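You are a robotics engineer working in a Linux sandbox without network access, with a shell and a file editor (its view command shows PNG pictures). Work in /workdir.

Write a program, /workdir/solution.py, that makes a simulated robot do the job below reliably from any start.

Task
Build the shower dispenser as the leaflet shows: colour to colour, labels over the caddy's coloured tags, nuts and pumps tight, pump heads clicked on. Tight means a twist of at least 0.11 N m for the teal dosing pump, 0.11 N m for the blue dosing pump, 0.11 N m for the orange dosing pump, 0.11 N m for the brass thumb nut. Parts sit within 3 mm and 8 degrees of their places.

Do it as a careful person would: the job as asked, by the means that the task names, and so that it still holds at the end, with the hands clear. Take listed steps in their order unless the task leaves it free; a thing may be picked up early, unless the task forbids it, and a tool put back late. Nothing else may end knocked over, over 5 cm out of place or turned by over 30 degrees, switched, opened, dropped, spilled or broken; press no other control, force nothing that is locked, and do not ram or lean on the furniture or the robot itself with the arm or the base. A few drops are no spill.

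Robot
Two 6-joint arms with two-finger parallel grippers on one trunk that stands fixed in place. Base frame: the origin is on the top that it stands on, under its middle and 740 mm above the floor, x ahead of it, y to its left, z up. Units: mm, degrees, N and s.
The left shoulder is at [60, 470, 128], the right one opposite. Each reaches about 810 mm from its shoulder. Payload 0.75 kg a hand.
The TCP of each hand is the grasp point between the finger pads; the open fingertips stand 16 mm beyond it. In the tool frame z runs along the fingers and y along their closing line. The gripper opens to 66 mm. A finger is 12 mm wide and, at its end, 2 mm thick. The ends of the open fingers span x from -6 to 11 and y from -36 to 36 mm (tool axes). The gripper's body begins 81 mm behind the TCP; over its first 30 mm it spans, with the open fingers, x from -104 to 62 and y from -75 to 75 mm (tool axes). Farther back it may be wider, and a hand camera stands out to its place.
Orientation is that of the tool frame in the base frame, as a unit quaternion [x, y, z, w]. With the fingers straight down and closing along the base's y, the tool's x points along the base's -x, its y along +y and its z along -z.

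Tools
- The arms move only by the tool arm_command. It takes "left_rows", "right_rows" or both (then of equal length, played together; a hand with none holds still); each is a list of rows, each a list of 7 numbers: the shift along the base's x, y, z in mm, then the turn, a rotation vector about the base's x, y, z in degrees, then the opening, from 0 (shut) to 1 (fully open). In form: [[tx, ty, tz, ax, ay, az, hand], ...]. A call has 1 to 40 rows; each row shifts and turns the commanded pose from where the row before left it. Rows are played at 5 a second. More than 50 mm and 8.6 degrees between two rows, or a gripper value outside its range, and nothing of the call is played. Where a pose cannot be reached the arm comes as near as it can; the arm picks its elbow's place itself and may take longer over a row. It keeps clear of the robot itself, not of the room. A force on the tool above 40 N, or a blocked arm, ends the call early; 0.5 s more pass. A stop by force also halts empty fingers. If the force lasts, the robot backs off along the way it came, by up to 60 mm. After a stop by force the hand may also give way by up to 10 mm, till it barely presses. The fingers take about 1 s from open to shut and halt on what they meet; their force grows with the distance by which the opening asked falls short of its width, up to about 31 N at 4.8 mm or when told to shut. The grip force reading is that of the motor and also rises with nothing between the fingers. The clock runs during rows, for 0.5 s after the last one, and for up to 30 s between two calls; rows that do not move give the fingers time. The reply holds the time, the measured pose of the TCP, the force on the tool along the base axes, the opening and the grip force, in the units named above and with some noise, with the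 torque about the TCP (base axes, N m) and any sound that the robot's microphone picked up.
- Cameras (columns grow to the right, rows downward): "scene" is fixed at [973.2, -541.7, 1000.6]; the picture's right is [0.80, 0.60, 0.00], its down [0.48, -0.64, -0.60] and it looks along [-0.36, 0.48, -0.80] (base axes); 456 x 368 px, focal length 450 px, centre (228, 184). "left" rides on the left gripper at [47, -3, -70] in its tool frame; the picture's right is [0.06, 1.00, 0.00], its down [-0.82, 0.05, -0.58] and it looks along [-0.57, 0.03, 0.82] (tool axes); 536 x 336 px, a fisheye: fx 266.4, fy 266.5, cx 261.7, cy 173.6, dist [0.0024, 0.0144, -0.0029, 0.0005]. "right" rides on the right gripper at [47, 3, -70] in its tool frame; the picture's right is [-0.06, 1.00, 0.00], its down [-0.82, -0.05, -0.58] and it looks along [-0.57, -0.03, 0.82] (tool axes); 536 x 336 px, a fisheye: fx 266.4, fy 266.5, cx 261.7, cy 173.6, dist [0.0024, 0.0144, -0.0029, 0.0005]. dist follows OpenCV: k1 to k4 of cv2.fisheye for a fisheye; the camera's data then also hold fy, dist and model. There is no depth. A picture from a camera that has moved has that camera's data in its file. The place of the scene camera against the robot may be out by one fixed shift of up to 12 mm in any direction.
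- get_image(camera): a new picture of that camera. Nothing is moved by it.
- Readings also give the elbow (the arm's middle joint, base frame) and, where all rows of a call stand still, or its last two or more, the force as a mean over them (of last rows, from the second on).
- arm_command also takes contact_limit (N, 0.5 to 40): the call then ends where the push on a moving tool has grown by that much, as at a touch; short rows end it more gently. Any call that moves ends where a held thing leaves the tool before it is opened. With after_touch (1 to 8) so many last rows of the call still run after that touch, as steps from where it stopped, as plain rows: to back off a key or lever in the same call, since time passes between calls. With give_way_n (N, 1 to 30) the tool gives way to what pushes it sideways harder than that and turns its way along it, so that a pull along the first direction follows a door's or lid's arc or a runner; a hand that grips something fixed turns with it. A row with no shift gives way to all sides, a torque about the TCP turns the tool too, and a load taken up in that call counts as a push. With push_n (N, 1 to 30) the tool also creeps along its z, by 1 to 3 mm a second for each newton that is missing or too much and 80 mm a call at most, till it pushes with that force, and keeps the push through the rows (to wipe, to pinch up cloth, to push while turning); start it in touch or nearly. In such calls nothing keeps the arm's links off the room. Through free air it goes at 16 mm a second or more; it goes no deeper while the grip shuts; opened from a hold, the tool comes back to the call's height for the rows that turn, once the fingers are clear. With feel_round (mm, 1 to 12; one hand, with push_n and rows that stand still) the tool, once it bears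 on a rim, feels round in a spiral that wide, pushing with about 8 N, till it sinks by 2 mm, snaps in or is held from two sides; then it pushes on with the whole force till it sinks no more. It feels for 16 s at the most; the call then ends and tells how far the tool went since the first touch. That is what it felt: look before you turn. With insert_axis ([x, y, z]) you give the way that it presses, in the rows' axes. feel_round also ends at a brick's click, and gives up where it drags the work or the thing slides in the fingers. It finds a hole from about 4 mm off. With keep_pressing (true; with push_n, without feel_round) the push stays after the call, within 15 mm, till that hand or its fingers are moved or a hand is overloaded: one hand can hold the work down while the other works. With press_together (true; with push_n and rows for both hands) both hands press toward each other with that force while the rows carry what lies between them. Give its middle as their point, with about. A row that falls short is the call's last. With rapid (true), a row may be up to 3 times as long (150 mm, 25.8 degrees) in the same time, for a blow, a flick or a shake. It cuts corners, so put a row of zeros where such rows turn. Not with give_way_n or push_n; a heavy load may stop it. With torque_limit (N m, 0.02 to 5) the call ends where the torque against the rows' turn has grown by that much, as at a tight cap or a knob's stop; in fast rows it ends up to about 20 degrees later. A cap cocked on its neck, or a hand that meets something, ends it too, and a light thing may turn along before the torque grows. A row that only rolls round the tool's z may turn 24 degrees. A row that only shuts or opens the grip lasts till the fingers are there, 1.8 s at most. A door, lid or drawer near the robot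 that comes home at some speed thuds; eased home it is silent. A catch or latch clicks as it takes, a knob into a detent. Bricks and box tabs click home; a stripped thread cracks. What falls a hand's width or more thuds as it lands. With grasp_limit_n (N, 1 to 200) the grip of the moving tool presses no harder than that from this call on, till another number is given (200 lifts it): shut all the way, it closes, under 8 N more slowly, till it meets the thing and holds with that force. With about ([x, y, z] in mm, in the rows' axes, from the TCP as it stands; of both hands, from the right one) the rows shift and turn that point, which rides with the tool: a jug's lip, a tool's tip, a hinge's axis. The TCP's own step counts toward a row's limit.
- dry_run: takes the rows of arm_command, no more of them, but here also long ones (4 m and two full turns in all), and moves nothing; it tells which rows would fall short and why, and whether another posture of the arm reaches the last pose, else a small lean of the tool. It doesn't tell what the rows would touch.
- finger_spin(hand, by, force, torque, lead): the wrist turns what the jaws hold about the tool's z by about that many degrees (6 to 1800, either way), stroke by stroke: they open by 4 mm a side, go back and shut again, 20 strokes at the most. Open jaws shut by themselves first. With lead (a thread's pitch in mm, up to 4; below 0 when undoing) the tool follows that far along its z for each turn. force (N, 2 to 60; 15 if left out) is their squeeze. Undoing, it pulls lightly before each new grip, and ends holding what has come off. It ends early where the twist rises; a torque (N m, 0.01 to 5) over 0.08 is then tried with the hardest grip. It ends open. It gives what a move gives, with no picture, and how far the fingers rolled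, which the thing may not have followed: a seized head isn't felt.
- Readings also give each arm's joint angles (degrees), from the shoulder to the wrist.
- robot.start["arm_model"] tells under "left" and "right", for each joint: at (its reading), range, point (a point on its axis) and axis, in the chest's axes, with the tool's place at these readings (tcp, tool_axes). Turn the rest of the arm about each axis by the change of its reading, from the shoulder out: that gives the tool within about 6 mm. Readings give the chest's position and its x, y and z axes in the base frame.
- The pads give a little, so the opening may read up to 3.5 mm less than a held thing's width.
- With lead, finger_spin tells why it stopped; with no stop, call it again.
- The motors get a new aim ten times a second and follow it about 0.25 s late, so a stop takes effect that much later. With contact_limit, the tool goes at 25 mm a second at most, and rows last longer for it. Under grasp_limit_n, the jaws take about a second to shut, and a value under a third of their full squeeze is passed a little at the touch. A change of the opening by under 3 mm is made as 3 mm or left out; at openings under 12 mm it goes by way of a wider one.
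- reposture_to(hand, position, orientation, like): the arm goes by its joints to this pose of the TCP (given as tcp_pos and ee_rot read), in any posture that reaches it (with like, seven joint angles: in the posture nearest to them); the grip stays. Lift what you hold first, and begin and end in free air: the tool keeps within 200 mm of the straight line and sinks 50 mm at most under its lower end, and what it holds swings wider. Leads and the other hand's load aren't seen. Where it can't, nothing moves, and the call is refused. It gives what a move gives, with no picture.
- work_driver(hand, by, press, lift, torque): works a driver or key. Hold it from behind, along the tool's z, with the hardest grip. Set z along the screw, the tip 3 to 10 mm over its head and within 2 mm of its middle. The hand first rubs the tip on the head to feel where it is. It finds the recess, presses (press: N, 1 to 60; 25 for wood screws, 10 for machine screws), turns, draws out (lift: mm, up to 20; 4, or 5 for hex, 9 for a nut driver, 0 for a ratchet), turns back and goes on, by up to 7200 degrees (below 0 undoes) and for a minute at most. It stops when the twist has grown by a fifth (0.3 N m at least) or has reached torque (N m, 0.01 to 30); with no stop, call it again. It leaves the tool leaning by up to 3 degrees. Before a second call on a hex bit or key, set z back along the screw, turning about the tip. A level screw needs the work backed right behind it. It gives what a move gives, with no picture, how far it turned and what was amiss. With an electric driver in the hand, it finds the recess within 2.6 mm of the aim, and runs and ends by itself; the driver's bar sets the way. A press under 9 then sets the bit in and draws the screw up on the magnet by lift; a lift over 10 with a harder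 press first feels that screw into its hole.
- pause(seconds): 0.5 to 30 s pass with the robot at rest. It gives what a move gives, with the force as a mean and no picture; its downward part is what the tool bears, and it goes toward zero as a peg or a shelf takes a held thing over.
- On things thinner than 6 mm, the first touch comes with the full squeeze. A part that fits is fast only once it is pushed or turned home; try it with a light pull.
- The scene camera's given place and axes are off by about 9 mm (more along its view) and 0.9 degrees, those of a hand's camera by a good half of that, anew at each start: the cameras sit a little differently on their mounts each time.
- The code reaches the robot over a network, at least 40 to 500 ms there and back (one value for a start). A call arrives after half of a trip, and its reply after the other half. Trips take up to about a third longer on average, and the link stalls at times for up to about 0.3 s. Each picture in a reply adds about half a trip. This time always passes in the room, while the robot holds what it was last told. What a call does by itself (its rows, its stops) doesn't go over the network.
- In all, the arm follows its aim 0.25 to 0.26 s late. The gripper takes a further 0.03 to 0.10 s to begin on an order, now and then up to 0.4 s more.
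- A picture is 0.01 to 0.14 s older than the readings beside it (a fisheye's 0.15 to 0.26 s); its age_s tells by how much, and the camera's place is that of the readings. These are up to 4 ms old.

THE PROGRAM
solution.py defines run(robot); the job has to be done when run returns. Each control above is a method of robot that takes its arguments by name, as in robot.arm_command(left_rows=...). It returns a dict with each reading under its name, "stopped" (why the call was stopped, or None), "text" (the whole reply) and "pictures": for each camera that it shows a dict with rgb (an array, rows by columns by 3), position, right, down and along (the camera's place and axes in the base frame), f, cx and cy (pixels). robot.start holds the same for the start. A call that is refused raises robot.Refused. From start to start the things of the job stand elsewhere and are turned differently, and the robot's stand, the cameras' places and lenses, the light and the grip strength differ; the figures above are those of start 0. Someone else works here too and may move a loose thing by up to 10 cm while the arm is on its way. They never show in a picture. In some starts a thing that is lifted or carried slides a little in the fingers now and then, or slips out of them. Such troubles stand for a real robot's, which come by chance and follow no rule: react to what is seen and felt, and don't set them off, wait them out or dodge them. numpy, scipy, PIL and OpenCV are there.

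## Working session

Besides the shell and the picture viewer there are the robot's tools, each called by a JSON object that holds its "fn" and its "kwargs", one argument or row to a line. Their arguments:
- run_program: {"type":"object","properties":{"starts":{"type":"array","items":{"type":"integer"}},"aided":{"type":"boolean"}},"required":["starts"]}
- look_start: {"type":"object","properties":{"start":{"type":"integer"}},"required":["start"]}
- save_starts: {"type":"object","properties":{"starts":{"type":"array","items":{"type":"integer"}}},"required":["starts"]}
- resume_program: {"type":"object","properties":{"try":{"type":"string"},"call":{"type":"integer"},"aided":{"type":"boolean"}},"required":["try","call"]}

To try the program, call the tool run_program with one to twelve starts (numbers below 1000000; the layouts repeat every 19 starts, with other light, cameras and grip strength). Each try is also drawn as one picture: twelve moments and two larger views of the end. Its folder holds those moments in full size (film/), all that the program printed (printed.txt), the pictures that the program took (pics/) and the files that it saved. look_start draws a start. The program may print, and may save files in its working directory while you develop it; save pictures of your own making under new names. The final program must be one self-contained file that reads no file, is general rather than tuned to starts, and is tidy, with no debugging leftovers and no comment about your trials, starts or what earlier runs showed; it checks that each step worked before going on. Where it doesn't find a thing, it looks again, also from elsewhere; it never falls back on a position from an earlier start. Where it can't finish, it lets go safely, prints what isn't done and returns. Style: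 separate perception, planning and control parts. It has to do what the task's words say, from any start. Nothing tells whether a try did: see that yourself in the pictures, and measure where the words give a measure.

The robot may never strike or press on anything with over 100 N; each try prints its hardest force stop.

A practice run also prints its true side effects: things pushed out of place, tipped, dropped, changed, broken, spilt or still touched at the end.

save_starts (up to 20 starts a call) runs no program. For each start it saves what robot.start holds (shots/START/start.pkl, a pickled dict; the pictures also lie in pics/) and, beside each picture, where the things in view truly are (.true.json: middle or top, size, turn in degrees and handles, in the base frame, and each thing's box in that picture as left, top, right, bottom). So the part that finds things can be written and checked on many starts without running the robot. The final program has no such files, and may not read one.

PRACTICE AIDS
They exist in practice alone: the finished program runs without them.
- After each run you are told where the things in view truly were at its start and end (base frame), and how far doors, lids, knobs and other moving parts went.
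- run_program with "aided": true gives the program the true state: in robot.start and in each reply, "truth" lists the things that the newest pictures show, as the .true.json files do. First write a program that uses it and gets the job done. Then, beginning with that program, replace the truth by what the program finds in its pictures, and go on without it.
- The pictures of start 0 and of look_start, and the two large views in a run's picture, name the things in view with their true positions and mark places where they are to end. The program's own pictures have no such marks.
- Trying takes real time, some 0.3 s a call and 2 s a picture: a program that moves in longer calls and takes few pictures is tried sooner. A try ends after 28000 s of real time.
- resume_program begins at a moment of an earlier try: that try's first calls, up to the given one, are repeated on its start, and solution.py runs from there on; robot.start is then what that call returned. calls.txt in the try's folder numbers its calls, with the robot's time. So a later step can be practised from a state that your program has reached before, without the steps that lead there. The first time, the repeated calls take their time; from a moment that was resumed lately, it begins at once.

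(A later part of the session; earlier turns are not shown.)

```bash
cd /workdir/dev; cat job.py
```

```text
from control import *
# ======================================================================================
# The job: getting about and finding things
# ======================================================================================

CADDY_LOOKS = ((20, 0, 0), (30, 22, 75), (25, -22, -75), (45, 0, -150), (30, 8, 140))
AREA_LOOKS = {"left": (((640, 170), (15, 0, 100)), ((430, 190), (0, 0, 30)), ((400, 430), (5, 0, -130)),
                       ((470, 330), (20, 10, 150)), ((620, 440), (10, 0, 0)), ((580, 300), (5, -10, -60))),
              "right": (((560, -290), (15, 15, 90)), ((470, -300), (5, -20, -60)), ((510, -410), (0, 0, 0)))}
# Where the search for a large thing begins, and how far round that it goes.
FIRST_SEARCH = {CADDY: ([(470, 0)], 160), LEAFLET: ([(190, 0)], 160), PARTS_TRAY: ([(510, 320)], 130),
                BOTTLE_TRAY: ([(510, -320)], 130), BAR: ([(510, -400)], 110)}
WIDE_SEARCH = ([(x, y) for x in (380, 580) for y in range(-500, 501, 200)], 120)
PARKED = np.array([0.0, -24.0, 98.0, 0.0, 88.0, 0.0])
SAFE_HEIGHT, UNKNOWN_HEIGHT = 330.0, 135.0


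class Scout:
    """Takes the hands' cameras to where they are needed."""

    def __init__(self, robot):
        self.robot, self.world = robot, World()
        self.arms = [Arm(robot, side) for side in SIDES]
        self.eyes = Eyes(robot, self.world, self.arms)
        self.views, self.sweeps = [], 0

    def park(self, *arms, table=0.0):
        for arm in arms:
            if np.abs(arm.q - PARKED).max() > 5:
                arm.follow(route(arm, Room(self.world.placed(arm.load), table), PARKED))
                self.carried(arm)

    def carried(self, arm):
        arm.strain = np.zeros(6)
        if arm.load:
            arm.load.T = arm.tool() @ arm.grip

    def travel(self, arm, goal, table=0.0):
        """Takes an arm to these joint angles, once the other one is out of the way."""
        if goal is None:
            raise Setback(f"the {arm.side} arm cannot reach that far")
        self.park(*[other for other in self.arms if other is not arm], table=table)
        arm.follow(route(arm, Room(self.world.placed(arm.load), table), goal))
        self.carried(arm)
        if np.abs(arm.q - goal).max() > 4:
            raise Setback(f"the {arm.side} arm did not arrive")

    def look(self, arm, target, distance, posture):
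        """A picture, if it can be had, from high enough to clear whatever has not been seen yet."""
        goal = viewpoint(arm, Room(self.world.placed(), UNKNOWN_HEIGHT), np.asarray(target, float), distance, *posture)
        if goal is None or arm.load:
            return []
        arm.opening = FULL_OPENING
        self.travel(arm, goal, UNKNOWN_HEIGHT)
        return [self.eyes.take(arm)]

    def look_from(self, subject, target, direction, distance=200, arms=None):
        stand = vantage([arm for arm in arms or self.arms if not arm.load], self.world, subject, target, direction, distance)
        if stand is None:
            return []
        if stand[0].tool()[2, 3] > SAFE_HEIGHT - 50:
            stand[0].opening = FULL_OPENING
        self.travel(*stand)
        return [self.eyes.take(stand[0])]

    def rise_and_park(self):
        """Takes both hands aside, high over everything, before anything has been seen."""
        for arm in self.arms:
            raised = arm.q.copy()
            while fk(arm.side, raised)[2, 3] < SAFE_HEIGHT:
                raised[1] -= 1
            arm.follow([raised, PARKED])

    def search(self, things, views, wide=False):
        """Finds things in pictures: the large ones by their outlines, the others by their colours."""
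        for thing in (thing for thing in things if thing.kind in FIRST_SEARCH and thing.kind is not BAR):
            self.eyes.find([thing], views, *(WIDE_SEARCH if wide else FIRST_SEARCH[thing.kind]))
        self.eyes.find([thing for thing in things if thing.kind is BOTTLE], views)
        if self.world.bar in things:
            self.eyes.find([self.world.bar], views, *(WIDE_SEARCH if wide else FIRST_SEARCH[BAR]))
        self.eyes.find([thing for thing in things if thing.kind in (PUMP, HEAD, NUT)], views)

    def survey(self):
        """Looks over the whole table, calibrates arms and cameras on what it sees, and finds everything."""
        world, eyes = self.world, self.eyes
        self.rise_and_park()
        views = [eyes.take()]
        self.search([world.caddy], views)
        if world.caddy.T is None:
            self.search([world.caddy], views + self.look_everywhere(), wide=True)
        if world.caddy.T is None:
            raise Setback("the caddy cannot be found")
        for arm in self.arms:
            for posture in CADDY_LOOKS:
                views += self.look(arm, world.caddy.heart(), 240, posture)
            for place, posture in AREA_LOOKS[arm.side]:
                views += self.look(arm, (*place, 20), 300, posture)
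        eyes.learn_fingers(views)
        if not eyes.learn_arms(views):
            raise Setback("the caddy does not show well enough to calibrate the arms on it")
        rest = [world.leaflet] + world.trays + world.parts
        self.search(rest, views)
        note("surveyed", [(t.name, round(t.proof, 2)) for t in [world.caddy] + rest if t.proof < 0.4])  #D
        if any(thing.T is None for thing in rest):
            views += self.look_everywhere()
            self.search([thing for thing in rest if thing.T is None], views, wide=True)
        eyes.learn_from_parts(views)
        self.views = views

    def look_round(self, point):
        """Pictures of the table round a point, by the fixed camera and the nearest free hand."""
        self.park(*self.arms)
        arm = min(self.arms, key=lambda arm: length(point - SHOULDER[arm.side]) + 1000 * bool(arm.load))
        views = [self.eyes.take()]
        for posture in ((5, 0, 0), (25, 20, 80), (15, -20, -80)):
            views += self.look(arm, (point[0], point[1], 20), 300, posture)
        return views

    def look_everywhere(self):
        """Pictures of the whole table, each time from other sides."""
        self.park(*self.arms)
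        self.sweeps += 1
        return [view for arm in self.arms for place, (outward, sideways, roll) in AREA_LOOKS[arm.side] + (((450, 0), (20, 0, 0)),)
                for view in self.look(arm, (*place, 20), 300, (outward, sideways, wrap(roll + 110 * self.sweeps, 300)))]

    def relocate(self, part):
        """Looks for a part that is not where it was: first round that place, then all over the table."""
        last = None if part.T is None else part.heart()
        part.T, part.seat, part.label_read, views = None, None, False, []
        for wide in (False, True)[last is None:]:
            views += self.look_everywhere() if wide else self.look_round(last)
            self.eyes.check_caddy(views)
            if part.kind is BAR and not wide:
                self.eyes.find([part], views, [last], 120)
            else:
                self.search([part], views, wide)
            note("relocate", part.name, wide, part.proof, part.T is not None and part.heart(), part.T is not None and part.T[:3, 2], tru(self, part))  #D
            if part.proof > (0.25 if wide else 0.36):
                self.views = views
                return
        part.T = None
        raise Setback(f"the {part.name} cannot be found")

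    def follow_caddy(self, views):
        """Finds the caddy in these pictures or, failing that, in new ones."""
        if not self.eyes.check_caddy(views, (8, 30)):
            note("caddy lost", self.eyes.proof)  #D
            self.find_caddy()

    def find_caddy(self):
        if not self.eyes.check_caddy(self.look_round(self.world.caddy.heart()), (8, 50, 120)):
            raise Setback("the caddy cannot be found")

    def read_label(self, bottle):
        if bottle.T is None:
            self.relocate(bottle)
        for k in range(6):
            doubtful = self.eyes.read_label(bottle, self.views)
            if not doubtful:
                bottle.label_read = True
                return
            T = doubtful[k % len(doubtful)]
            self.views += self.look_from(bottle, apply(T, LABEL), unit(0.7 * Z - T[:3, 1]))
        raise Setback(f"the label of the {bottle.name} cannot be made out", bottle)

    def read_tags(self):
        caddy, views = self.world.caddy, []
        for turn in (35, -35, 215, 145, 0, 180):
            front = np.sign(caddy.T[0, 1]) * rz(turn) @ caddy.T[:3, 1]
            tag = apply(caddy.T, TAG * (1, -np.sign(front @ caddy.T[:3, 1]), 1))
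            views += self.look_from(caddy, tag, unit(front + 0.8 * Z), 220)
            self.follow_caddy(views[-1:] or [self.eyes.take()])
            self.eyes.read_tags(views)
            if self.world.socket:
                note("tags", self.world.socket, len(views))  #D
                return
        raise Setback("the caddy's tags cannot be made out")

    def look_from_front(self, part, target, turn, arms=None):
        return self.look_from(part, target, unit(0.9 * Z - rz(turn) @ self.world.caddy.T[:3, 1]), 190, arms)

    def inspect(self, part, arm):
        """Whether a part sits at its seat, as seen from where the arm is or, in doubt, from the sides. If it does
        not, its pose is set to what is seen."""
        world, seat, views = self.world, part.seat, []
        for turn in (None, 40, -40):
            new = [self.eyes.take(arm)] if turn is None else self.look_from_front(part, part.heart(), turn)
            views, part.seat = views + new, None
            caddy_shows = bool(new) and self.eyes.check_caddy(new, (8,) if turn is None else (8, 30))
            if caddy_shows or turn is None:
                part.T = world.caddy.T @ pose(p=seat)
                there, local = self.eyes.check_fitted(part, new), inv(world.caddy.T) @ part.T
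                note("inspect", part.name, len(views), there, local[:3, 3], azimuth(local[:, 0]), self.eyes.proof, tru(self, part))  #D
                if there and length(local[:3, 3] - seat) < 5:
                    part.seat = seat
                    world.put_caddy(world.caddy.T)
                    return True
        self.eyes.anchor(views)
        part.T = world.caddy.T @ pose(p=seat)
        T = self.eyes.measure(part, views)
        note("measured", T is not None and untwist(inv(world.caddy.T) @ T), self.eyes.proof)  #D
        if T is None:
            raise Setback(f"the {part.name} is not on the caddy", part)
        part.T = T
        return False


# ======================================================================================
# The job: handling things
# ======================================================================================

# How a part lay in the fingers when it was gripped, whether it stood upright then, and the fingers' width.
Taken = collections.namedtuple("Taken", "grip level width")
# An opening that a part has to pass on its way down: its height over the place where the part is let go, how far
# to go in, how far in shows that it has passed, the leading points of the part, and the stir and swing that help it in.
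Gate = collections.namedtuple("Gate", "mouth depth passed tips stir swing")
# How a part goes on: its heights on the caddy when let go and when home, the rise from which it is let down, how far
# the aim is pressed on at the end, and the gates.
Mount = collections.namedtuple("Mount", "loose home rise press gates")
MOUNTS = {
    BOTTLE: Mount(SOCKET_FLOOR, SOCKET_FLOOR, 40, 4, [Gate(19.3, 9, 4, [0 * Z], 4.5, 2)]),
    BAR: Mount(BAR_SEAT, BAR_SEAT, 40, 3, [Gate(20, 11, 5.5, [x * X for x in STUDS], 4.5, 1.3)]),
    NUT: Mount(BAR_TOP + 6, BAR_TOP, 28, 2, [Gate(6, 7.5, 2.8, [0 * Z], 4.5, 0)]),
    PUMP: Mount(123, 117, 110, 3, [Gate(93.2, 35, 15, [-TUBE_LENGTH * Z], 0, 0), Gate(7, 9, 3.2, [0 * Z], 4, 0)]),
    HEAD: Mount(153, 147, 26, 5, [Gate(2.4, 5, None, [0 * Z], 3, 0)])}
PITCH = {NUT: 1.0, PUMP: 3.0}
TIGHT = 0.13


class Fitter(Scout):
    """Takes things, and puts them on the caddy."""

    def grasp(self, part, hold, least):
        """Comes to a part, looks at it once more, and grips it."""
        arm, G = hold.arm, hold.grasp.G
        self.park(*[other for other in self.arms if other is not arm])
        arm.opening = hold.opening
        self.travel(arm, arm.model.joints_for(backed(part.T @ G, STAND_OFF)))
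        before = part.T  #D
        there = self.eyes.check(part, [self.eyes.take(arm)], least)
        note("seen", part.name, arm.side, there, step_between(before, part.T), self.eyes.proof)  #D
        if not there:
            raise Setback(f"the {part.name} is not where it was", part)
        T = part.T @ G
        arm.line(backed(T, 30))
        arm.strain = np.zeros(6)
        arm.line(T, touch=25)
        miss = length(T[:3, 3] - arm.tool()[:3, 3])
        note("arrived", step_between(T, arm.tool()))  #D
        if miss > 7:
            raise Setback(f"something is in the way of the fingers at the {part.name}", part)
        if miss > 3:
            arm.line(T, pace=8)
        across_it = T[:3, 1] * (T[:3, 1] @ (T[:3, 3] - arm.tool()[:3, 3]))
        arm.settle(pose(T[:3, :3], arm.tool()[:3, 3] + across_it), tolerance=1.0, rounds=0)
        # The closing fingers centre and align the part between them, and leave the rest of their miss as it is.
        grip = twist(untwist(inv(arm.tool()) @ T) * (1, 0, 1, 0, 1, 0)) @ inv(G)
        arm.set_fingers(0)
        note("gripped", step_between(T, arm.tool()), arm.width, hold.grasp.width)  #D
        if not max(hold.grasp.width - 5, 1) < arm.width < hold.grasp.width + 3:
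            arm.set_fingers(hold.opening)
            raise Setback(f"the fingers missed the {part.name}", part)
        arm.load, arm.grip, arm.taken = part, grip, Taken(grip, upright(part.T) and part.kind is not BAR, arm.width)
        part.seat, part.turned, part.needs_regrasp = None, 0.0, False

    def pick(self, part, hold):
        self.grasp(part, hold, 0.35 if part.proof > 0.5 else 0.25)
        T = hold.arm.tool()
        hold.arm.line(*[shifted(T, shift) for shift in hold.way_out])
        self.watch_load(hold.arm)

    def watch_load(self, arm, trust=1.0):
        """Sees how the load lies in the fingers now, and returns the picture."""
        part, view = arm.load, self.eyes.take(arm)
        if arm.width < 1:
            raise Setback(f"the {part.name} has slipped out of the fingers")
        before = arm.grip  #D
        seen = self.eyes.check_load(arm, view, trust)
        part.needs_regrasp |= not seen and abs(arm.width - arm.taken.width) > 2
        change = np.r_[apply(arm.grip, arm.load.kind.heart) - apply(before, arm.load.kind.heart), untwist(arm.grip @ inv(before))[3:]]  #D
        if not seen or np.abs(change).max() > 2: note("load", seen, change, self.eyes.proof, arm.width)  #D
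        return view

    def release(self, arm):
        """Opens the fingers as far as there is room, and draws them back."""
        part, width = arm.load, arm.width + 1.5
        arm.relax()
        part.T, arm.load = arm.tool() @ arm.grip, None
< truncated lines 289-411 >
...int):
        """Pushes a held head down on its stem. Tells whether it has snapped on, or sits so firmly that the fingers slide."""
        before = apply(arm.grip, HEAD.heart)
        arm.push(33, point)
        if "snap" not in arm.heard:
            self.watch_load(arm)
        note("snap?", arm.heard, apply(arm.grip, HEAD.heart) - before, tru(self, arm.load))  #D
        return "snap" in arm.heard or length(apply(arm.grip, HEAD.heart) - before) > 3

    def enter(self, arm, local, gate, sighted):
        """Takes the load down through a gate. Where it catches, it is lifted and aimed anew, a little to one side."""
        part, span = arm.load, max(50, np.abs(gate.tips)[:, 0].max())
        for attempt in range(4):
            if not sighted:
                self.sight_caddy(arm, local, gate, attempt)
            target, point = self.world.caddy.T @ local, apply(arm.grip, np.mean(gate.tips, 0))
            aside = 1.5 * rz(120 * attempt) @ X * bool(attempt)
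            high, middle, low = (shifted(target, aside + (gate.mouth + up) * Z) @ inv(arm.grip) for up in (19, 11, 5))
            arm.line(*([] if arm.model.joints_for(high) is None else [high]), middle, pace=8)
            arm.settle(middle, point, 1.5, span)
            if gate.stir:
                self.lower(arm, target, gate.mouth + 5)
                arm.settle(low, point, span=span, rounds=0)
                note("settled", arm.tries, step_between(low @ arm.grip, arm.tool() @ arm.grip), tru(self, arm.load))  #D
                free = (arm.tool() @ arm.grip)[2, 3] - target[2, 3] - gate.mouth
                arm.stir(max(free, 0), gate.depth, gate.stir, gate.swing, point)
            else:
                self.lower(arm, target, gate.mouth - gate.depth)
            if self.snaps_on(arm, point) if part.kind is HEAD else self.is_below(arm, target, gate.tips, gate.mouth - gate.passed):
                return target
            arm.relax()
            self.lower(arm, target, gate.mouth + 18)
            if sighted:
                self.eyes.check_caddy([self.watch_load(arm)])
        part.needs_regrasp = True
        raise Setback(f"the {part.name} does not go on")

    def put_on(self, part, x):
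        """Puts a part on the caddy, that far along it, and sees that it sits there."""
        mount = MOUNTS[part.kind]
        if part.kind is BOTTLE and not part.label_read:
            self.read_label(part)
        arm, local = self.bring(part, (x, 0, mount.loose), mount.rise)
        arm.heard = ""
        for gate in mount.gates:
            target = self.enter(arm, local, gate, gate is not mount.gates[0])
        if gate.depth < gate.mouth:
            self.lower(arm, target, -mount.press)
            if not self.is_below(arm, target, gate.tips, 4):
                arm.stir(0, 3, 2, gate.swing, apply(arm.grip, np.mean(gate.tips, 0)))
        part.clicked = part.kind is HEAD and "snap" in arm.heard
        self.release(arm)
        part.seat = np.array([x, 0, mount.home if part.clicked else mount.loose])
        part.T = self.world.caddy.T @ pose(p=part.seat)
        self.confirm(part, arm)

    def confirm(self, part, arm):
        if not self.inspect(part, arm):
            raise Setback(f"the {part.name} sits askew")

    def check_label(self, bottle):
        """Sees from the front that a bottle in the caddy does not show a plain face there."""
        views = self.look_from_front(bottle, apply(bottle.T, LABEL), 0)
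        if views and self.eyes.check_caddy(views):
            evidence = self.eyes.label_evidence(bottle, bottle.T, views)
            note("label", evidence)  #D
            if evidence < -1:
                bottle.seat, bottle.label_read, self.views = None, False, views
                raise Setback(f"the label of the {bottle.name} is not over its tag")

    def find_again(self, part, arm):
        """Finds a fitted part exactly, in the picture of the hand that is about to work on it."""
        if not self.eyes.check_fitted(part, [self.eyes.take(arm)]):
            self.withdraw(arm)
            self.confirm(part, arm)
            raise Setback(f"the {part.name} does not show under the hand")

    def stroke(self, part, arm, angle, pace):
        """Takes a screw between the fingers from straight above and turns it; returns whether it resisted."""
        arm.roll(-SIGN[arm.side] * arm.q[5] - np.sign(angle) * max(abs(angle) / 2, 60))
        before = part.T  #D
        self.find_again(part, arm)
        T = screwing_pose(part.T[:3, 3] + 21.5 * Z, azimuth(-arm.tool()[:3, 0])) @ pose(p=-X)
        dbg = ("z", part.T[2, 3], step_between(before, part.T)[:2], self.eyes.proof)  #D
        if length(step_between(arm.tool(), T)[:3]) > 5:
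            arm.line(T, pace=8)
        arm.settle(T, tolerance=1.0)
        arm.set_fingers(0)
        if abs(arm.width - part.kind.grips[0].width + 1.5) > 3.5:
            raise Setback(f"the fingers missed the {part.name}")
        start = arm.q[5]
        resisted = "torque" in (arm.roll(angle, pace, torque_limit=TIGHT if angle > 0 else 1.0) or "")
        gone, mount = SIGN[arm.side] * (arm.q[5] - start), MOUNTS[part.kind]
        note("stroke", *dbg, arm.tries, gone, resisted, arm.twist, arm.width, arm.heard)  #D
        part.turned += gone
        sunk = part.seat[2] - max(mount.loose - PITCH[part.kind] * max(part.turned, 0) / 360, mount.home)
        part.T, part.seat = shifted(part.T, -sunk * Z), part.seat - sunk * Z
        return resisted

    def tighten(self, part):
        """Screws a part down, stroke by stroke, till it resists twice running with its whole thread run in."""
        mount, point, wide = MOUNTS[part.kind], part.T[:3, 3] + 21 * Z, part.kind.grips[0].width + 12
        thread = 360 * (mount.loose - mount.home) / PITCH[part.kind]
        arm = min(self.arms, key=lambda arm: screwing_cost(arm, point))
        T = screwing_pose(point, azimuth(point - SHOULDER[arm.side]))
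        high = max(up for up in range(25, 56, 5) if up == 25 or reach_cost(arm, shifted(T, up * Z)) < 12)
        arm.opening, arm.heard = wide, ""
        self.travel(arm, arm.model.joints_for(shifted(T, high * Z)))
        self.follow_caddy([self.eyes.take(arm)])
        stops, most = 0, part.turned + thread + 1100
        while stops < 2:
            if part.turned > most:
                raise Setback(f"the {part.name} does not get tight")
            stops = stops + 1 if self.stroke(part, arm, *((40, 5) if stops else (300, 12))) else 0
            if stops == 2 and part.turned > thread - 270:
                arm.roll(5, 2.5)
                note("last", part.turned, arm.twist)  #D
            arm.set_fingers(wide)
        cocked = part.turned <= thread - 270
        if cocked:
            self.stroke(part, arm, -min(part.turned + 90, 300), 8)
            arm.set_fingers(wide)
        arm.roll(-SIGN[arm.side] * arm.q[5])
        self.withdraw(arm)
        self.confirm(part, arm)
        if cocked:
            raise Setback(f"the {part.name} binds before it is down")

    def press_home(self, head):
        """Presses a head down with the fingertips till it snaps. It takes on their lean, so they stand straight."""
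        def stance(arm, lean, up):
            top = apply(head.T, (18 + up) * Z)
            return pose(rz(azimuth(top - SHOULDER[arm.side])) @ ry(180 - lean), top) @ pose(p=-FINGERTIP)

        def best(arms, up, weight):
            return min(((weight * lean + reach_cost(arm, stance(arm, lean, up)), arm, lean)
                        for arm in arms for lean in (0, 1, 2, 3, 4, 6, 9, 13)), key=lambda option: option[0])[1:]

        arm, lean = best(self.arms, 6, 12)
        arm.opening = 30
        self.travel(arm, arm.model.joints_for(stance(arm, best([arm], 25, 3)[1], 25)))
        self.find_again(head, arm)
        arm.opening, arm.heard = 6, ""
        arm.line(stance(arm, lean, 5), pace=5)
        arm.settle(stance(arm, lean, 5), FINGERTIP, tolerance=1.0)
        note("press", arm.side, lean, arm.width)  #D
        arm.shift(-11 * Z, pace=4)
        arm.push(36, FINGERTIP)
        arm.relax()
        arm.line(stance(arm, best([arm], 25, 3)[1], 25), pace=8)
        arm.set_fingers(30)
        head.clicked |= "snap" in arm.heard
        head.seat[2] = MOUNTS[HEAD].home if head.clicked else head.seat[2]
        self.confirm(head, arm)
        if not head.clicked:
            raise Setback(f"the {head.name} does not click on")


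# ======================================================================================
# The job: the steps in their order
# ======================================================================================


class Job(Fitter):
    TRIES = 5

    def place_caddy(self):
        """Slides the caddy to where the hands can reach straight down to all its screws."""
        world = self.world
        places = caddy_places(self.arms, world)
        if not places:
            raise Setback("there is no place at which the caddy can be worked on")
        _, place, blocking = places[0]
        hemmed = [part for part in hemmed_in(self.arms, world, place) if part not in blocking]
        note("caddy to", place[:2, 3], azimuth(place[:, 0]), [t.name for t in blocking], [t.name for t in hemmed], working_cost(self.arms, place))  #D
        for part in blocking + hemmed:
            if not self.clear_away(part, place) and part in blocking:
                raise Setback(f"the {part.name} cannot be moved out of the caddy's way")
        self.drag_caddy(place)
        if working_cost(self.arms, world.caddy.T) > working_cost(self.arms, place) + 20:
            raise Setback("the caddy did not come to its place")

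    def clear_away(self, part, place):
        """Sets a part down where it is well clear of the caddy on its way to that place; tells whether it could."""
        world, mount = self.world, MOUNTS[part.kind]
        keep_out = world.built_at(place) + [(world.caddy.shape, stepped(world.caddy.T, step_between(world.caddy.T, place) / 2))]
        targets = alike(place @ pose(p=(self.station(part), 0, mount.loose)), part.kind.period)
        _, staging = plan_staging(self.arms, world, part, self.choices(part), targets, mount.rise, keep_out)
        note("clear", part.name, _, staging and (staging[0].arm.side, staging[0].grasp.width, staging[1][:2, 3]))  #D
        if staging:
            self.set_aside(part, *staging)
        return bool(staging)

    def station(self, part):
        """How far along the caddy a part belongs."""
        if part.kind is NUT:
            return STUDS[self.world.nuts.index(part)]
        return self.world.socket.get(part.paint, 0.0)

    def fit(self, part):
        """Puts a part on and makes it fast, as far as that is still to do."""
        if part.kind is BOTTLE and working_cost(self.arms, self.world.caddy.T) > 100:
            self.empty_hands()
            self.place_caddy()
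        if part.T is None:
            self.relocate(part)
        if part.seat is None:
            self.put_on(part, self.station(part))
        if part.kind is BOTTLE:
            self.check_label(part)
        elif part.kind is HEAD and not part.clicked:
            self.press_home(part)
        elif part.kind in PITCH:
            self.tighten(part)
        part.done = True

    def free_hands(self):
        """Brings the hands clear after a setback. Returns the part that has slipped out of one, if any."""
        world, dropped = self.world, None
        for arm in self.arms:
            arm.relax()
            if arm.load:
                arm.set_fingers(0)
            if arm.load is world.caddy or arm.load and arm.width < 1:
                dropped = arm.load
                self.release(arm)
            elif arm.load:
                arm.load.T = arm.tool() @ arm.grip
                if self.lift_needed(arm.load):
                    arm.shift(self.lift_needed(arm.load) * Z, pace=8)
            elif Room(world.placed()).hand_gap(arm.tool(), arm.width) < 20:
                arm.set_fingers(arm.opening or arm.width + 9)
                self.withdraw(arm)
        return dropped

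    def recover(self, lost):
        """Finds out, after a setback, where the caddy and a part that was lost are now."""
        missing = self.free_hands() or lost
        if missing in self.world.parts:
            self.relocate(missing)
        elif self.world.caddy.T is not None:
            self.find_caddy()

    def attempt(self, action, *arguments):
        """Does something, and returns the setback that it meets, if any."""
        try:
            action(*arguments)
        except (Setback, self.robot.Refused) as trouble:
            print(f"Setback: {trouble}.")
            note("SETBACK", trouble)  #D
            return trouble if isinstance(trouble, Setback) else Setback(str(trouble))
        return None

    def work_on(self, thing, action):
        """Does a step for a thing, with hands that hold nothing else."""
        self.empty_hands(thing)
        action(thing)

    def empty_hands(self, keep=None):
        for arm in self.arms:
            if arm.load not in (None, keep):
                self.put_down(arm)

    def persist(self, action, things):
        """Does the same step for some things. One that meets a setback is tried again after the others."""
        waiting, failure = collections.deque(things), None
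        for thing in things:
            thing.setbacks = 0
        while waiting:
            thing = waiting.popleft()
            trouble = self.attempt(self.work_on, thing, action)
            if trouble is None:
                checkpoint(self, thing.name)  #D
                continue
            thing.setbacks += 1
            self.attempt(self.recover, trouble.lost)
            if thing.setbacks >= self.TRIES:
                failure = trouble
            elif self.holder(thing) or thing.seat is not None:
                waiting.appendleft(thing)
            else:
                waiting.append(thing)
        if failure:
            raise failure

    def build(self):
        world = self.world
        if world.caddy.T is None:  #R
            self.persist(lambda _: self.survey(), [world.caddy])
        if not world.socket:  #R
            self.persist(self.read_label, world.bottles)
            self.persist(lambda _: self.place_caddy(), [world.caddy])
            self.persist(lambda _: self.read_tags(), [world.caddy])
        for parts in (world.bottles, [world.bar], world.nuts, world.pumps, world.heads):
            self.persist(self.fit, [part for part in parts if not part.done])

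    def finish(self):
        """Empties the hands and takes them aside, and prints what is not done."""
        self.attempt(self.free_hands)
        for arm in self.arms:
            if arm.load:
                self.attempt(self.put_down, arm)
            self.attempt(self.park, arm)
        left = [part.name for part in self.world.parts if not part.done]
        print(f"Not done: {', '.join(left)}." if left else "The dispenser is built.")
```

```bash
cd /workdir/dev; sed -n 284,415p job.py
```

```text
    def release(self, arm):
        """Opens the fingers as far as there is room, and draws them back."""
        part, width = arm.load, arm.width + 1.5
        arm.relax()
        part.T, arm.load = arm.tool() @ arm.grip, None
        arm.set_fingers(access(arm, Room(self.world.placed(part)), arm.tool(), width)[1] or width + 9)
        self.withdraw(arm)

    def withdraw(self, arm):
        """Draws the hand back along its fingers, as far as the arm can."""
        for back in (STAND_OFF, 40, 25, 12):
            if arm.model.joints_for(backed(arm.tool(), back)) is not None:
                arm.line(backed(arm.tool(), back))
                break
        arm.strain = np.zeros(6)

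    def drag_caddy(self, place):
        world, caddy = self.world, self.world.caddy
        _, plan = plan_transfer(world, caddy, holds(self.arms, world, caddy, 0), [place], 0)
        if plan is None:
            raise Setback("there is no way to take hold of the caddy")
        arm = plan[0].arm
        self.grasp(caddy, plan[0], 0.3)
        for gain in (1.0, 0.45, 0.5, 0.6, 0.7):
            step = step_between(arm.tool() @ arm.grip, place) * (1, 1, 0, 0, 0, 1)
            note("drag", step)  #D
            if length(step) < 5:
                break
            arm.line(stepped(arm.tool() @ arm.grip, gain * step) @ inv(arm.grip), pace=8)
        self.release(arm)
        world.put_caddy(levelled(caddy.T))
        self.follow_caddy([self.eyes.take(arm)])
        note("caddy at", step_between(place, caddy.T), self.eyes.proof)  #D

    def put_down(self, arm):
        """Sets what a hand holds down on a free part of the table."""
        part = arm.load
        for rest in part.kind.rests:
            places = free_places(self.world, part, rest, [])
            plan = places and plan_transfer(self.world, part, self.choices(part), places, SET_DOWN_RISE)[1]
            if plan:
                return self.set_aside(part, *plan)
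        raise Setback(f"there is no place to set the {part.name} down")

    def holder(self, part):
        return next((arm for arm in self.arms if arm.load is part), None)

    def lift_needed(self, part):
        """How far a part has to go straight up to come free of the caddy; None if it is not down on it."""
        mount, local = MOUNTS[part.kind], inv(self.world.caddy.T) @ part.T
        lift = mount.loose + mount.rise - local[2, 3]
        on_it = abs(local[0, 3]) < 130 and abs(local[1, 3]) < 15 and local[2, 2] > 0.9 and 10 < lift < mount.rise + 12
        return lift if on_it else None

    def choices(self, part):
        """The ways to take a part or, if it is held, the one in which it is."""
        arm = self.holder(part)
        if arm:
            return [(0, Hold(arm, Grasp(inv(arm.grip), arm.width + 1.5), 0, []))]
        return holds(self.arms, self.world, part, self.lift_needed(part))

    def set_aside(self, part, hold, place):
        arm = hold.arm
        if arm.load is None:
            self.pick(part, hold)
        self.travel(arm, arm.model.joints_for(shifted(place, SET_DOWN_RISE * Z) @ inv(arm.grip)))
        self.watch_load(arm)
        arm.line(shifted(place, -Z) @ inv(arm.grip), touch=15)
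        note("set down", step_between(place, arm.tool() @ arm.grip))  #D
        self.release(arm)
        part.T = place
        if not self.eyes.check(part, [self.eyes.take(arm)]):
            raise Setback(f"the {part.name} did not stay where it was put", part)
        note("lies", step_between(place, part.T), self.eyes.proof)  #D

    def bring(self, part, seat, rise):
        """Takes a part to that height over its seat, by way of the table if it needs another grasp. Returns the
        arm, and the part's place in the caddy's frame."""
        world = self.world
        for _ in range(6):
            arm, choices, targets = self.holder(part), self.choices(part), alike(world.caddy.T @ pose(p=seat), part.kind.period)
            cost, plan = plan_transfer(world, part, choices, targets, rise)
            cost += 1000 if arm and part.needs_regrasp else 0
            staged, staging = NEVER, None
            if cost > (70 if arm else 35):
                staged, staging = plan_staging(self.arms, world, part, choices, targets, rise, [])
            note("plan", part.name, len(choices), cost, staged, plan and (plan[0].arm.side, plan[0].grasp.width, plan[0].grasp.G[:3, 2]), staging and (staging[0].arm.side, staging[0].grasp.width, staging[1][:2, 3]))  #D
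            if staged + 12 < cost:
                self.set_aside(part, *staging)
            elif plan is None and arm:
                self.put_down(arm)
            elif plan is None:
                break
            elif arm:
                self.travel(arm, arm.model.joints_for(shifted(plan[1], rise * Z) @ inv(arm.grip)))
                return arm, inv(world.caddy.T) @ plan[1]
            else:
                self.pick(part, plan[0])
        raise Setback(f"there is no way to take the {part.name} to its place")

    def sight_caddy(self, arm, local, gate, attempt):
        """Goes to where the hand's camera sees the gate past the load, and finds the caddy from there."""
        world, view = self.world, self.watch_load(arm)
        over = shifted(world.caddy.T @ local, (gate.mouth + 16) * Z) @ inv(arm.grip)
        stands = collections.deque(lookouts(arm, world, view, over, apply(local, gate.tips) + gate.mouth * Z))
        stands.rotate(-attempt)
        for stand in stands:
            arm.line(stand)
            before = world.caddy.T  #D
            seen = self.eyes.check_caddy([self.watch_load(arm)])
            note("lookout", stand[:3, 3] - over[:3, 3], seen, step_between(before, world.caddy.T), self.eyes.proof)  #D
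            if seen:
                return
        if not arm.load.setbacks:
            raise Setback("the caddy does not show past the hand")

    def lower(self, arm, target, height):
        """Takes the load straight down, or up, to that height over its place."""
        arm.shift((target[2, 3] + height - (arm.tool() @ arm.grip)[2, 3]) * Z, pace=6)

    def is_below(self, arm, target, tips, height):
        """Whether these points of the load have come down to that height over their places."""
        self.watch_load(arm, 1.35)
        off = apply(arm.load.T, tips) - apply(target, tips)
        note("below?", off[:, 2].max(), height, off[:, :2], arm.force[2], tru(self, arm.load))  #D
        return off[:, 2].max() < height and np.abs(off[:, :2]).max() < 9

    def snaps_on(self, arm, point):
        """Pushes a held head down on its stem. Tells whether it has snapped on, or sits so firmly that the fingers slide."""
        before = apply(arm.grip, HEAD.heart)
        arm.push(33, point)
        if "snap" not in arm.heard:
```

```bash
cd /workdir/dev; cat control.py; cat plan.py
```

```text
from grasp import *
# ======================================================================================
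# Control
# ======================================================================================


class Arm:
    """Moves one arm to true poses. A joint comes to rest short of its aim by its friction, and sags under weight,
    so the aim is led by that much; slack is where in its band of friction each joint stands now, and strain how far
    the aim has run on beyond that."""

    FRICTION = np.array([0.3, 0.7, 0.45, 0.08, 0.06, 0.24])
    SAG = np.array([0.0, 0.18, 0.15, 0.7, 0.9, 0.0])
    GIVE = np.array([0.36, 0.36, 0.3, 1.4, 1.8, 0.0])
    LEAST_STEP = np.array([0.25, 0.25, 0.4, 0.0, 0.0, 0.0])

    def __init__(self, robot, side):
        self.robot, self.side, self.heard = robot, side, ""
        self.model = ArmModel(side, inv(self.read(robot.start)) @ View(robot.start["pictures"][side]).given)
        self.slack, self.strain, self.opening = np.zeros(6), np.zeros(6), FULL_OPENING
        self.load = self.grip = self.taken = None

    def read(self, reply):
        side = self.side
        T = pose(Rotation.from_quat(reply[f"{side}_ee_rot"]).as_matrix(), reply[f"{side}_tcp_pos"])
        self.q = joints_near(side, T, np.delete(reply[f"{side}_joint angles"], 2))
        self.width, self.force = reply[f"{side}_gripper_width"], np.array(reply[f"{side}_force"])
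        self.twist = -T[:3, 2] @ reply[f"{side}_wrist_torque"]
        self.heard += "".join(line for line in reply["text"].splitlines() if line.startswith("heard"))
        return T

    def tool(self):
        return self.model.tool(self.q)

    def aim(self, q, slack):
        return fk(self.side, q - self.SAG * weight_torques(self.side, q) + slack)

    def play(self, steps, most_turn=8.5, **options):
        """Plays steps of the commanded pose, and returns why they were stopped, if so."""
        rows = []
        for step in steps:
            pieces = math.ceil(max(length(step[:3]) / 49, length(step[3:]) / most_turn, 1))
            rows += [[*(step / pieces).tolist(), self.opening / FULL_OPENING]] * pieces
        for first in range(0, len(rows), 40):
            reply = self.robot.arm_command(**{f"{self.side}_rows": rows[first:first + 40]}, **options)
            self.read(reply)
            if reply["stopped"]:
                self.slack, self.strain = np.zeros(6), np.zeros(6)
                return reply["stopped"]
        return None

    def paced(self, way, pace):
        """Joint angles, row by row, along a way; no row is longer than pace, and the ends are eased."""
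        dense = [self.q]
        for q in way:
            dense += list(np.linspace(dense[-1], q, 2 + int(np.abs(q - dense[-1]).max() / 3))[1:])
        steps = [step_between(fk(self.side, a), fk(self.side, b)) for a, b in zip(dense, dense[1:])]
        effort = np.cumsum([0] + [max(length(s[:3]) / pace, length(s[3:]) / min(pace, 7.5), 1e-6) for s in steps])
        marks = np.cumsum([1.0] if effort[-1] < 0.4 else [0.6] + [1.0] * int(effort[-1]) + [0.5, 0.2])
        return np.array([np.interp(marks / marks[-1] * effort[-1], effort, joint) for joint in np.array(dense).T]).T

    def follow(self, way, pace=40.0, touch=None):
        """Goes through joint waypoints. With touch (N), it stops at such a push and tells whether it did."""
        aims, slack, last, run = [self.aim(self.q, self.slack)], self.slack, self.q, np.zeros(6)
        for k, q in enumerate(self.paced(way, pace)):
            move = q - last
            run = np.where(move * run < 0, 0, run) + move
            slack = np.where(np.abs(run) > 0.05 + 0.3 * self.LEAST_STEP, np.sign(run) * self.FRICTION, slack)
            aims += [self.aim(last, (self.slack + 3 * slack) / 4)] * (k == 0) + [self.aim(q, slack)]
            last = q
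        steps = [step_between(a, b) for a, b in zip(aims, aims[1:])] + [np.zeros(6)]
        stopped = self.play(steps, **({"contact_limit": touch} if touch else {}))
        if not stopped:
            self.note_lag(slack + last - self.q, run)
        elif not touch or "left the tool" in stopped:
            raise Setback(f"the {self.side} arm was stopped ({stopped})")
        return bool(stopped)

    def note_lag(self, lag, run):
        """Splits what the joints lag behind their aim, after running so far one way, into slack and strain."""
        self.slack = np.clip(lag, np.where(run > 0.6, self.FRICTION - 0.1, -self.FRICTION),
                             np.where(run < -0.6, 0.1 - self.FRICTION, self.FRICTION))
        self.strain = self.strain + lag - self.slack

    def relax(self):
        """Takes the aim back to where the tool is, after it has pressed or pulled on something."""
        step = step_between(self.aim(self.q + self.strain, self.slack), self.aim(self.q, self.slack))
        self.strain = np.zeros(6)
        if length(step) > 1.5:
            self.play([step / 4] * 4 + [np.zeros(6)])

    def line(self, *poses, pace=15.0, touch=None):
        """Moves the tool along straight lines through true poses."""
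        way, last = [], self.tool()
        for T in poses:
            step = step_between(last, T)
            count = 1 + int(max(length(step[:3]) / 12, length(step[3:]) / 4))
            way += [self.model.joints_for(stepped(last, step * (k + 1) / count)) for k in range(count)]
            last = T
        if any(q is None for q in way):
            raise Setback(f"the {self.side} arm cannot reach along that line")
        return self.follow(way, pace, touch)

    def shift(self, step, **options):
        return self.line(shifted(self.tool(), step), **options)

    def settle(self, T, point=(0, 0, 0), tolerance=0.7, span=50.0, rounds=3):
        """Brings a point of the tool, and what lies within span of it, over the place that it has in the pose T: for
        some rounds with all joints and then, as the large ones cannot take very small steps, with the wrist alone. It
        lets be when something holds the wrist back."""
        goal, before = self.model.joints_for(T), self.strain
        for k in range(rounds + 6):
            now = self.tool()
            miss, turn = apply(T, point) - apply(now, point), step_between(now, T)[3:]
            coarse = k < rounds and goal is not None and (abs(miss[2]) > 3 or length(turn[:2]) > 1.2 or length(miss[:2]) > 3.5)
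            if not coarse and max(length(miss[:2]), span * math.radians(abs(turn[2]))) < tolerance * (1 + 0.08 * k):
                break
            q = np.where(np.abs(goal - self.q) > self.LEAST_STEP, goal, self.q) if coarse else self.q.copy()
            then = self.model.tool(q)
            left = np.r_[(apply(T, point) - apply(then, point))[:2], step_between(then, T)[5]]
            q += (1.0 if coarse else 0.75) * self.wrist_steps(q, point) @ left
            self.follow([q], 8.0)
            if np.abs(self.strain - before)[3:5].max() > 0.8:
                note("held back", self.strain - before)  #D
                self.relax()
                break
        self.strain = np.zeros(6)
        self.tries = k  #D

    def wrist_steps(self, q, point):
        """The steps of the joints, of which only the wrist's move, for a level shift of a point and a turn about the upright."""
        J = jacobian(self.side, q, point)[[0, 1, 5]] * (0, 0, 0, 1, 1, 1)
        return np.linalg.solve(J.T @ J + 0.03 * np.eye(6), J.T)

    def play_aims(self, aims):
        stopped = self.play([step_between(a, b) for a, b in zip(aims, aims[1:])] + [np.zeros(6)])
        if stopped:
            raise Setback(f"the {self.side} arm was stopped ({stopped})")

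    def stir(self, free, depth, radius, swing, point):
        """Goes down by free, to where a point of the tool may catch, and on by depth. While it can only press lightly,
        the wrist takes that point round a growing spiral and swings it to and fro."""
        goal, wrist = self.model.joints_for(shifted(self.tool(), -(free + depth) * Z)), self.wrist_steps(self.q, point)
        if goal is None:
            raise Setback(f"the {self.side} arm cannot reach that pose")
        slack = np.where(np.abs(goal - self.q) > 0.3 * self.LEAST_STEP + 0.05, np.sign(goal - self.q) * self.FRICTION, self.slack)
        aims = [self.aim(self.q, self.slack)]
        for k in range(1, 40):
            gone = np.interp(k, (0, 6, 33, 39), (0, free + 0.1 * depth, free + min(depth, 6), free + depth))
            size = np.interp(k, (6, 12, 32, 37), (0, 0.45, 1, 0))
            sway = size * np.array([radius * math.cos(0.85 * k), radius * math.sin(0.85 * k), swing * math.sin(1.35 * k)])
            aims.append(self.aim(self.q + (goal - self.q) * gone / (free + depth) + wrist @ sway, slack))
        self.play_aims(aims)
        self.note_lag(slack + goal - self.q, np.zeros(6))

    def push(self, most, point):
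        """Leans down on a point of the tool, harder and harder, till a snap is heard or the force (N) is reached. Each
        joint is aimed on by as much as it will give, so that the tool stays straight."""
        per_newton = -self.GIVE * np.degrees(jacobian(self.side, self.q, point)[2]) / 1000
        q, start, force = self.q + self.strain, self.tool(), 0.0
        while force < most and "snap" not in self.heard and self.force[2] < 33:
            self.play_aims([self.aim(q + (force + more) * per_newton, self.slack) for more in (0, 1.5, 3)])
            force += 3
        self.strain = q + force * per_newton - self.q
        note("pushed", force, self.force, self.heard, step_between(start, self.tool()))  #D

    def set_fingers(self, opening):
        self.opening = float(np.clip(opening, 0, FULL_OPENING))
        self.play([np.zeros(6)] * 2)

    def roll(self, angle, pace=20.0, **options):
        """Turns the tool about its own axis, clockwise as seen from behind."""
        axis = self.aim(self.q, self.slack)[:3, 2]
        return self.play([np.r_[0, 0, 0, angle * axis], np.zeros(6)], pace, **options)
from eyes import *
# ======================================================================================
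# Planning: postures, routes and viewpoints
# ======================================================================================


def reach_cost(arm, T):
    """For a tool pose, or a stack of them: a cost for coming near the ends of the joints' ranges or the stretched
    arm, and for a wrist that is nearly straight or bent back."""
    q = arm.model.rough_joints(T)
    low, high = np.array([-150, -90, 42, -65, 30, -145]), np.array([150, 62, 155, 65, 105, 145])
    strain = np.maximum(np.maximum(low - q, q - high), 0).clip(max=45) @ (1, 1, 0.7, 0.2, 0.6, 0.4)
    return np.where(within_limits(q, 5), strain, NEVER)[()]


def ranked(options, surcharge, count=1000):
    """The best few of some (cost, option) pairs, as (cost, detail), once surcharge(option), which is dear to work
    out, has added its (cost, detail) to them."""
    best = []
    for cost, option in sorted(options, key=lambda pair: pair[0]):
        if cost >= (best[-1][0] if len(best) == count else NEVER):
            break
        extra, detail = surcharge(option)
        if cost + extra < NEVER:
            best = sorted(best + [(cost + extra, detail)], key=lambda pair: pair[0])[:count]
    return best


def cheapest(options, surcharge):
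    return (ranked(options, surcharge, 1) or [(NEVER, None)])[0]


def rises(arm, q):
    """Ways up from a posture, as (cost, waypoints). Where the arm runs out of reach, it leans the tool outward or
    draws it in."""
    T, ways = arm.model.tool(q), [(0, [q])]
    outward = unit((T[:3, 3] - SHOULDER[arm.side]) * (1, 1, 0))
    for give in (np.r_[0, 0, 0, 3 * np.cross(outward, Z)], np.r_[-10 * outward, 0, 0, 0]):
        way, given = [q], 0
        for height in range(30, 241, 30):
            for given in range(given, 16):
                higher = arm.model.rough_joints(stepped(shifted(T, height * Z), given * give))
                if within_limits(higher, 2) and higher[2] > min(q[2], 32) - 3:
                    break
            if not within_limits(higher) or np.abs(higher - way[-1]).max() > 40:
                break
            way = way + [higher]
            if height in (30, 60, 120, 180, 240) and (given or give[3:].any()):
                ways.append((height + 4 * given, way))
    return ways + [(100 + 9 * angle, [q, q - angle * np.eye(6)[1]]) for angle in (13, 24, 36) if q[1] - angle > -85]


def route(arm, room, goal):
    """Joint waypoints that take the arm, with its load, clear of the room to the goal."""
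    def measure(q):
        T = arm.model.tool(q)
        load = room.gap(moved(T @ arm.grip, shape_spheres(arm.load.shape))) if arm.load else room.FAR
        return min(room.arm_gap(arm.side, q, T, max(arm.width, arm.opening)), load), T[:3, 3]

    ends = [measure(arm.q), measure(goal)]

    @functools.lru_cache(None)
    def shortfall(a, b):
        worst = 0.0
        for q in np.linspace(a, b, 2 + int((np.abs(np.subtract(a, b)) / (2, 2, 3, 5, 4, 8)).max())):
            gap, place = measure(q)
            worst = max(worst, min([18] + [g - 1 + 0.15 * length(place - p) for g, p in ends]) - gap)
            if worst > 10:
                return NEVER
        return worst

    def danger(way):
        worst = 0.0
        for a, b in zip(way, way[1:]):
            worst = max(worst, shortfall(tuple(a), tuple(b)) if worst < NEVER else worst)
        return 60 * worst, way[1:]

    ups, downs = rises(arm, arm.q), rises(arm, goal)
    _, way = cheapest([(c + d, up + down[::-1]) for c, up in ups for d, down in downs], danger)
    if way is None:
        raise Setback(f"no clear way for the {arm.side} arm")
    return way


def looking_at(arm, target, distance, outward, sideways, roll, aside=0.0):
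    """The tool's pose, with these leans (away from the shoulder, and across) and this roll, in which the camera
    sees a target just over the fingertips, or that many degrees to the side."""
    R = rz(azimuth(target - SHOULDER[arm.side])) @ ry(-outward) @ rx(sideways) @ ry(180) @ rz(roll)
    return pose(R, target - R @ apply(arm.model.mount(), distance * unit(ry(aside) @ (0, -0.27, 1))))


def best_stand(arm, room, options):
    """The best of some (cost, tool pose) pairs that is clear of the room, as (cost, joint angles)."""
    def crowding(T):
        q = arm.model.rough_joints(T)
        return (0 if q[4] > 0 and room.arm_gap(arm.side, q, T, FULL_OPENING) > 20 else NEVER), q

    return cheapest([(cost + 0.3 * reach_cost(arm, T), T) for cost, T in options], crowding)


def viewpoint(arm, room, target, distance, outward, sideways, roll):
    """Joint angles from which the camera sees a target as nearly as may be in the wanted way; None if there are none."""
    return best_stand(arm, room, [(abs(more) + farther / 3, looking_at(arm, target, distance + farther, outward + more, sideways, roll))
                                  for more in (0, 8, 16, 24, 34, 45, -10, -20) for farther in (0, 40, 90)])[1]


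def vantage(arms, world, subject, target, direction, distance):
    """An arm and joint angles from which its camera has a free sight of a target on the subject, from about this
    direction. None if there are none."""
    room, others, best = Room(world.placed()), world.placed(subject), (NEVER, None, None)
    near = [(shape, inv(T)) for shape, T in others if length(apply(T, shape.middle) - target) < shape.radius + distance]
    points = target + 12 * np.array([X, -X, Y, -Y, Z])
    for arm in arms:
        options = []
        for posture in itertools.product((-15, 0, 15, 30, 50), range(-40, 41, 20), range(-150, 151, 30), (-35, 0, 35)):
            T = looking_at(arm, target, distance, *posture)
            eye = apply(T, arm.model.mount()[:3, 3])
            off = angle_between(eye - target, direction)
            if off < 50 and reach_cost(arm, T) < NEVER:
                hidden = sum(shape.hides(apply(back, eye), apply(back, points)).sum() for shape, back in near)
                options.append((off + 0.1 * abs(posture[3]) + 12 * hidden, T))
        best = min(best, (*best_stand(arm, room, options), arm), key=lambda option: option[0])
    return None if best[0] == NEVER else (best[2], best[1])


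def lookouts(arm, world, view, hover, points):
    """A few tool poses near the hover from which the camera, past fingers and load, sees most of what lies round
    these points of the caddy."""
    whole, room = world.assembly(), Room(world.placed(arm.load))
    load = [(arm.load.shape, inv(arm.model.mount()) @ arm.grip)]
    worth = sum(np.exp(-np.linalg.norm(whole.points - point, axis=1) / 25) + 0.03 for point in points)

    def crowding(T):
        gap = min(room.hand_gap(T, arm.width), room.gap(moved(T @ arm.grip, shape_spheres(arm.load.shape))))
        return (0 if gap > 7 else NEVER), T

    options = []
    for far, heading, up in itertools.product((20, 40, 60), range(0, 360, 30), (0, 25, 50)):
        T = shifted(hover, far * rz(heading) @ X + up * Z)
        if reach_cost(arm, T) < NEVER:
            index = visible_edges(view, whole, inv(T @ arm.model.mount()) @ world.caddy.T, load)[0]
            options.append((math.hypot(far, up) / 50 + reach_cost(arm, T) / 40 - math.log(worth[index].sum() + 0.01), T))
    return [T for _, T in ranked(options, crowding, 3)]
```

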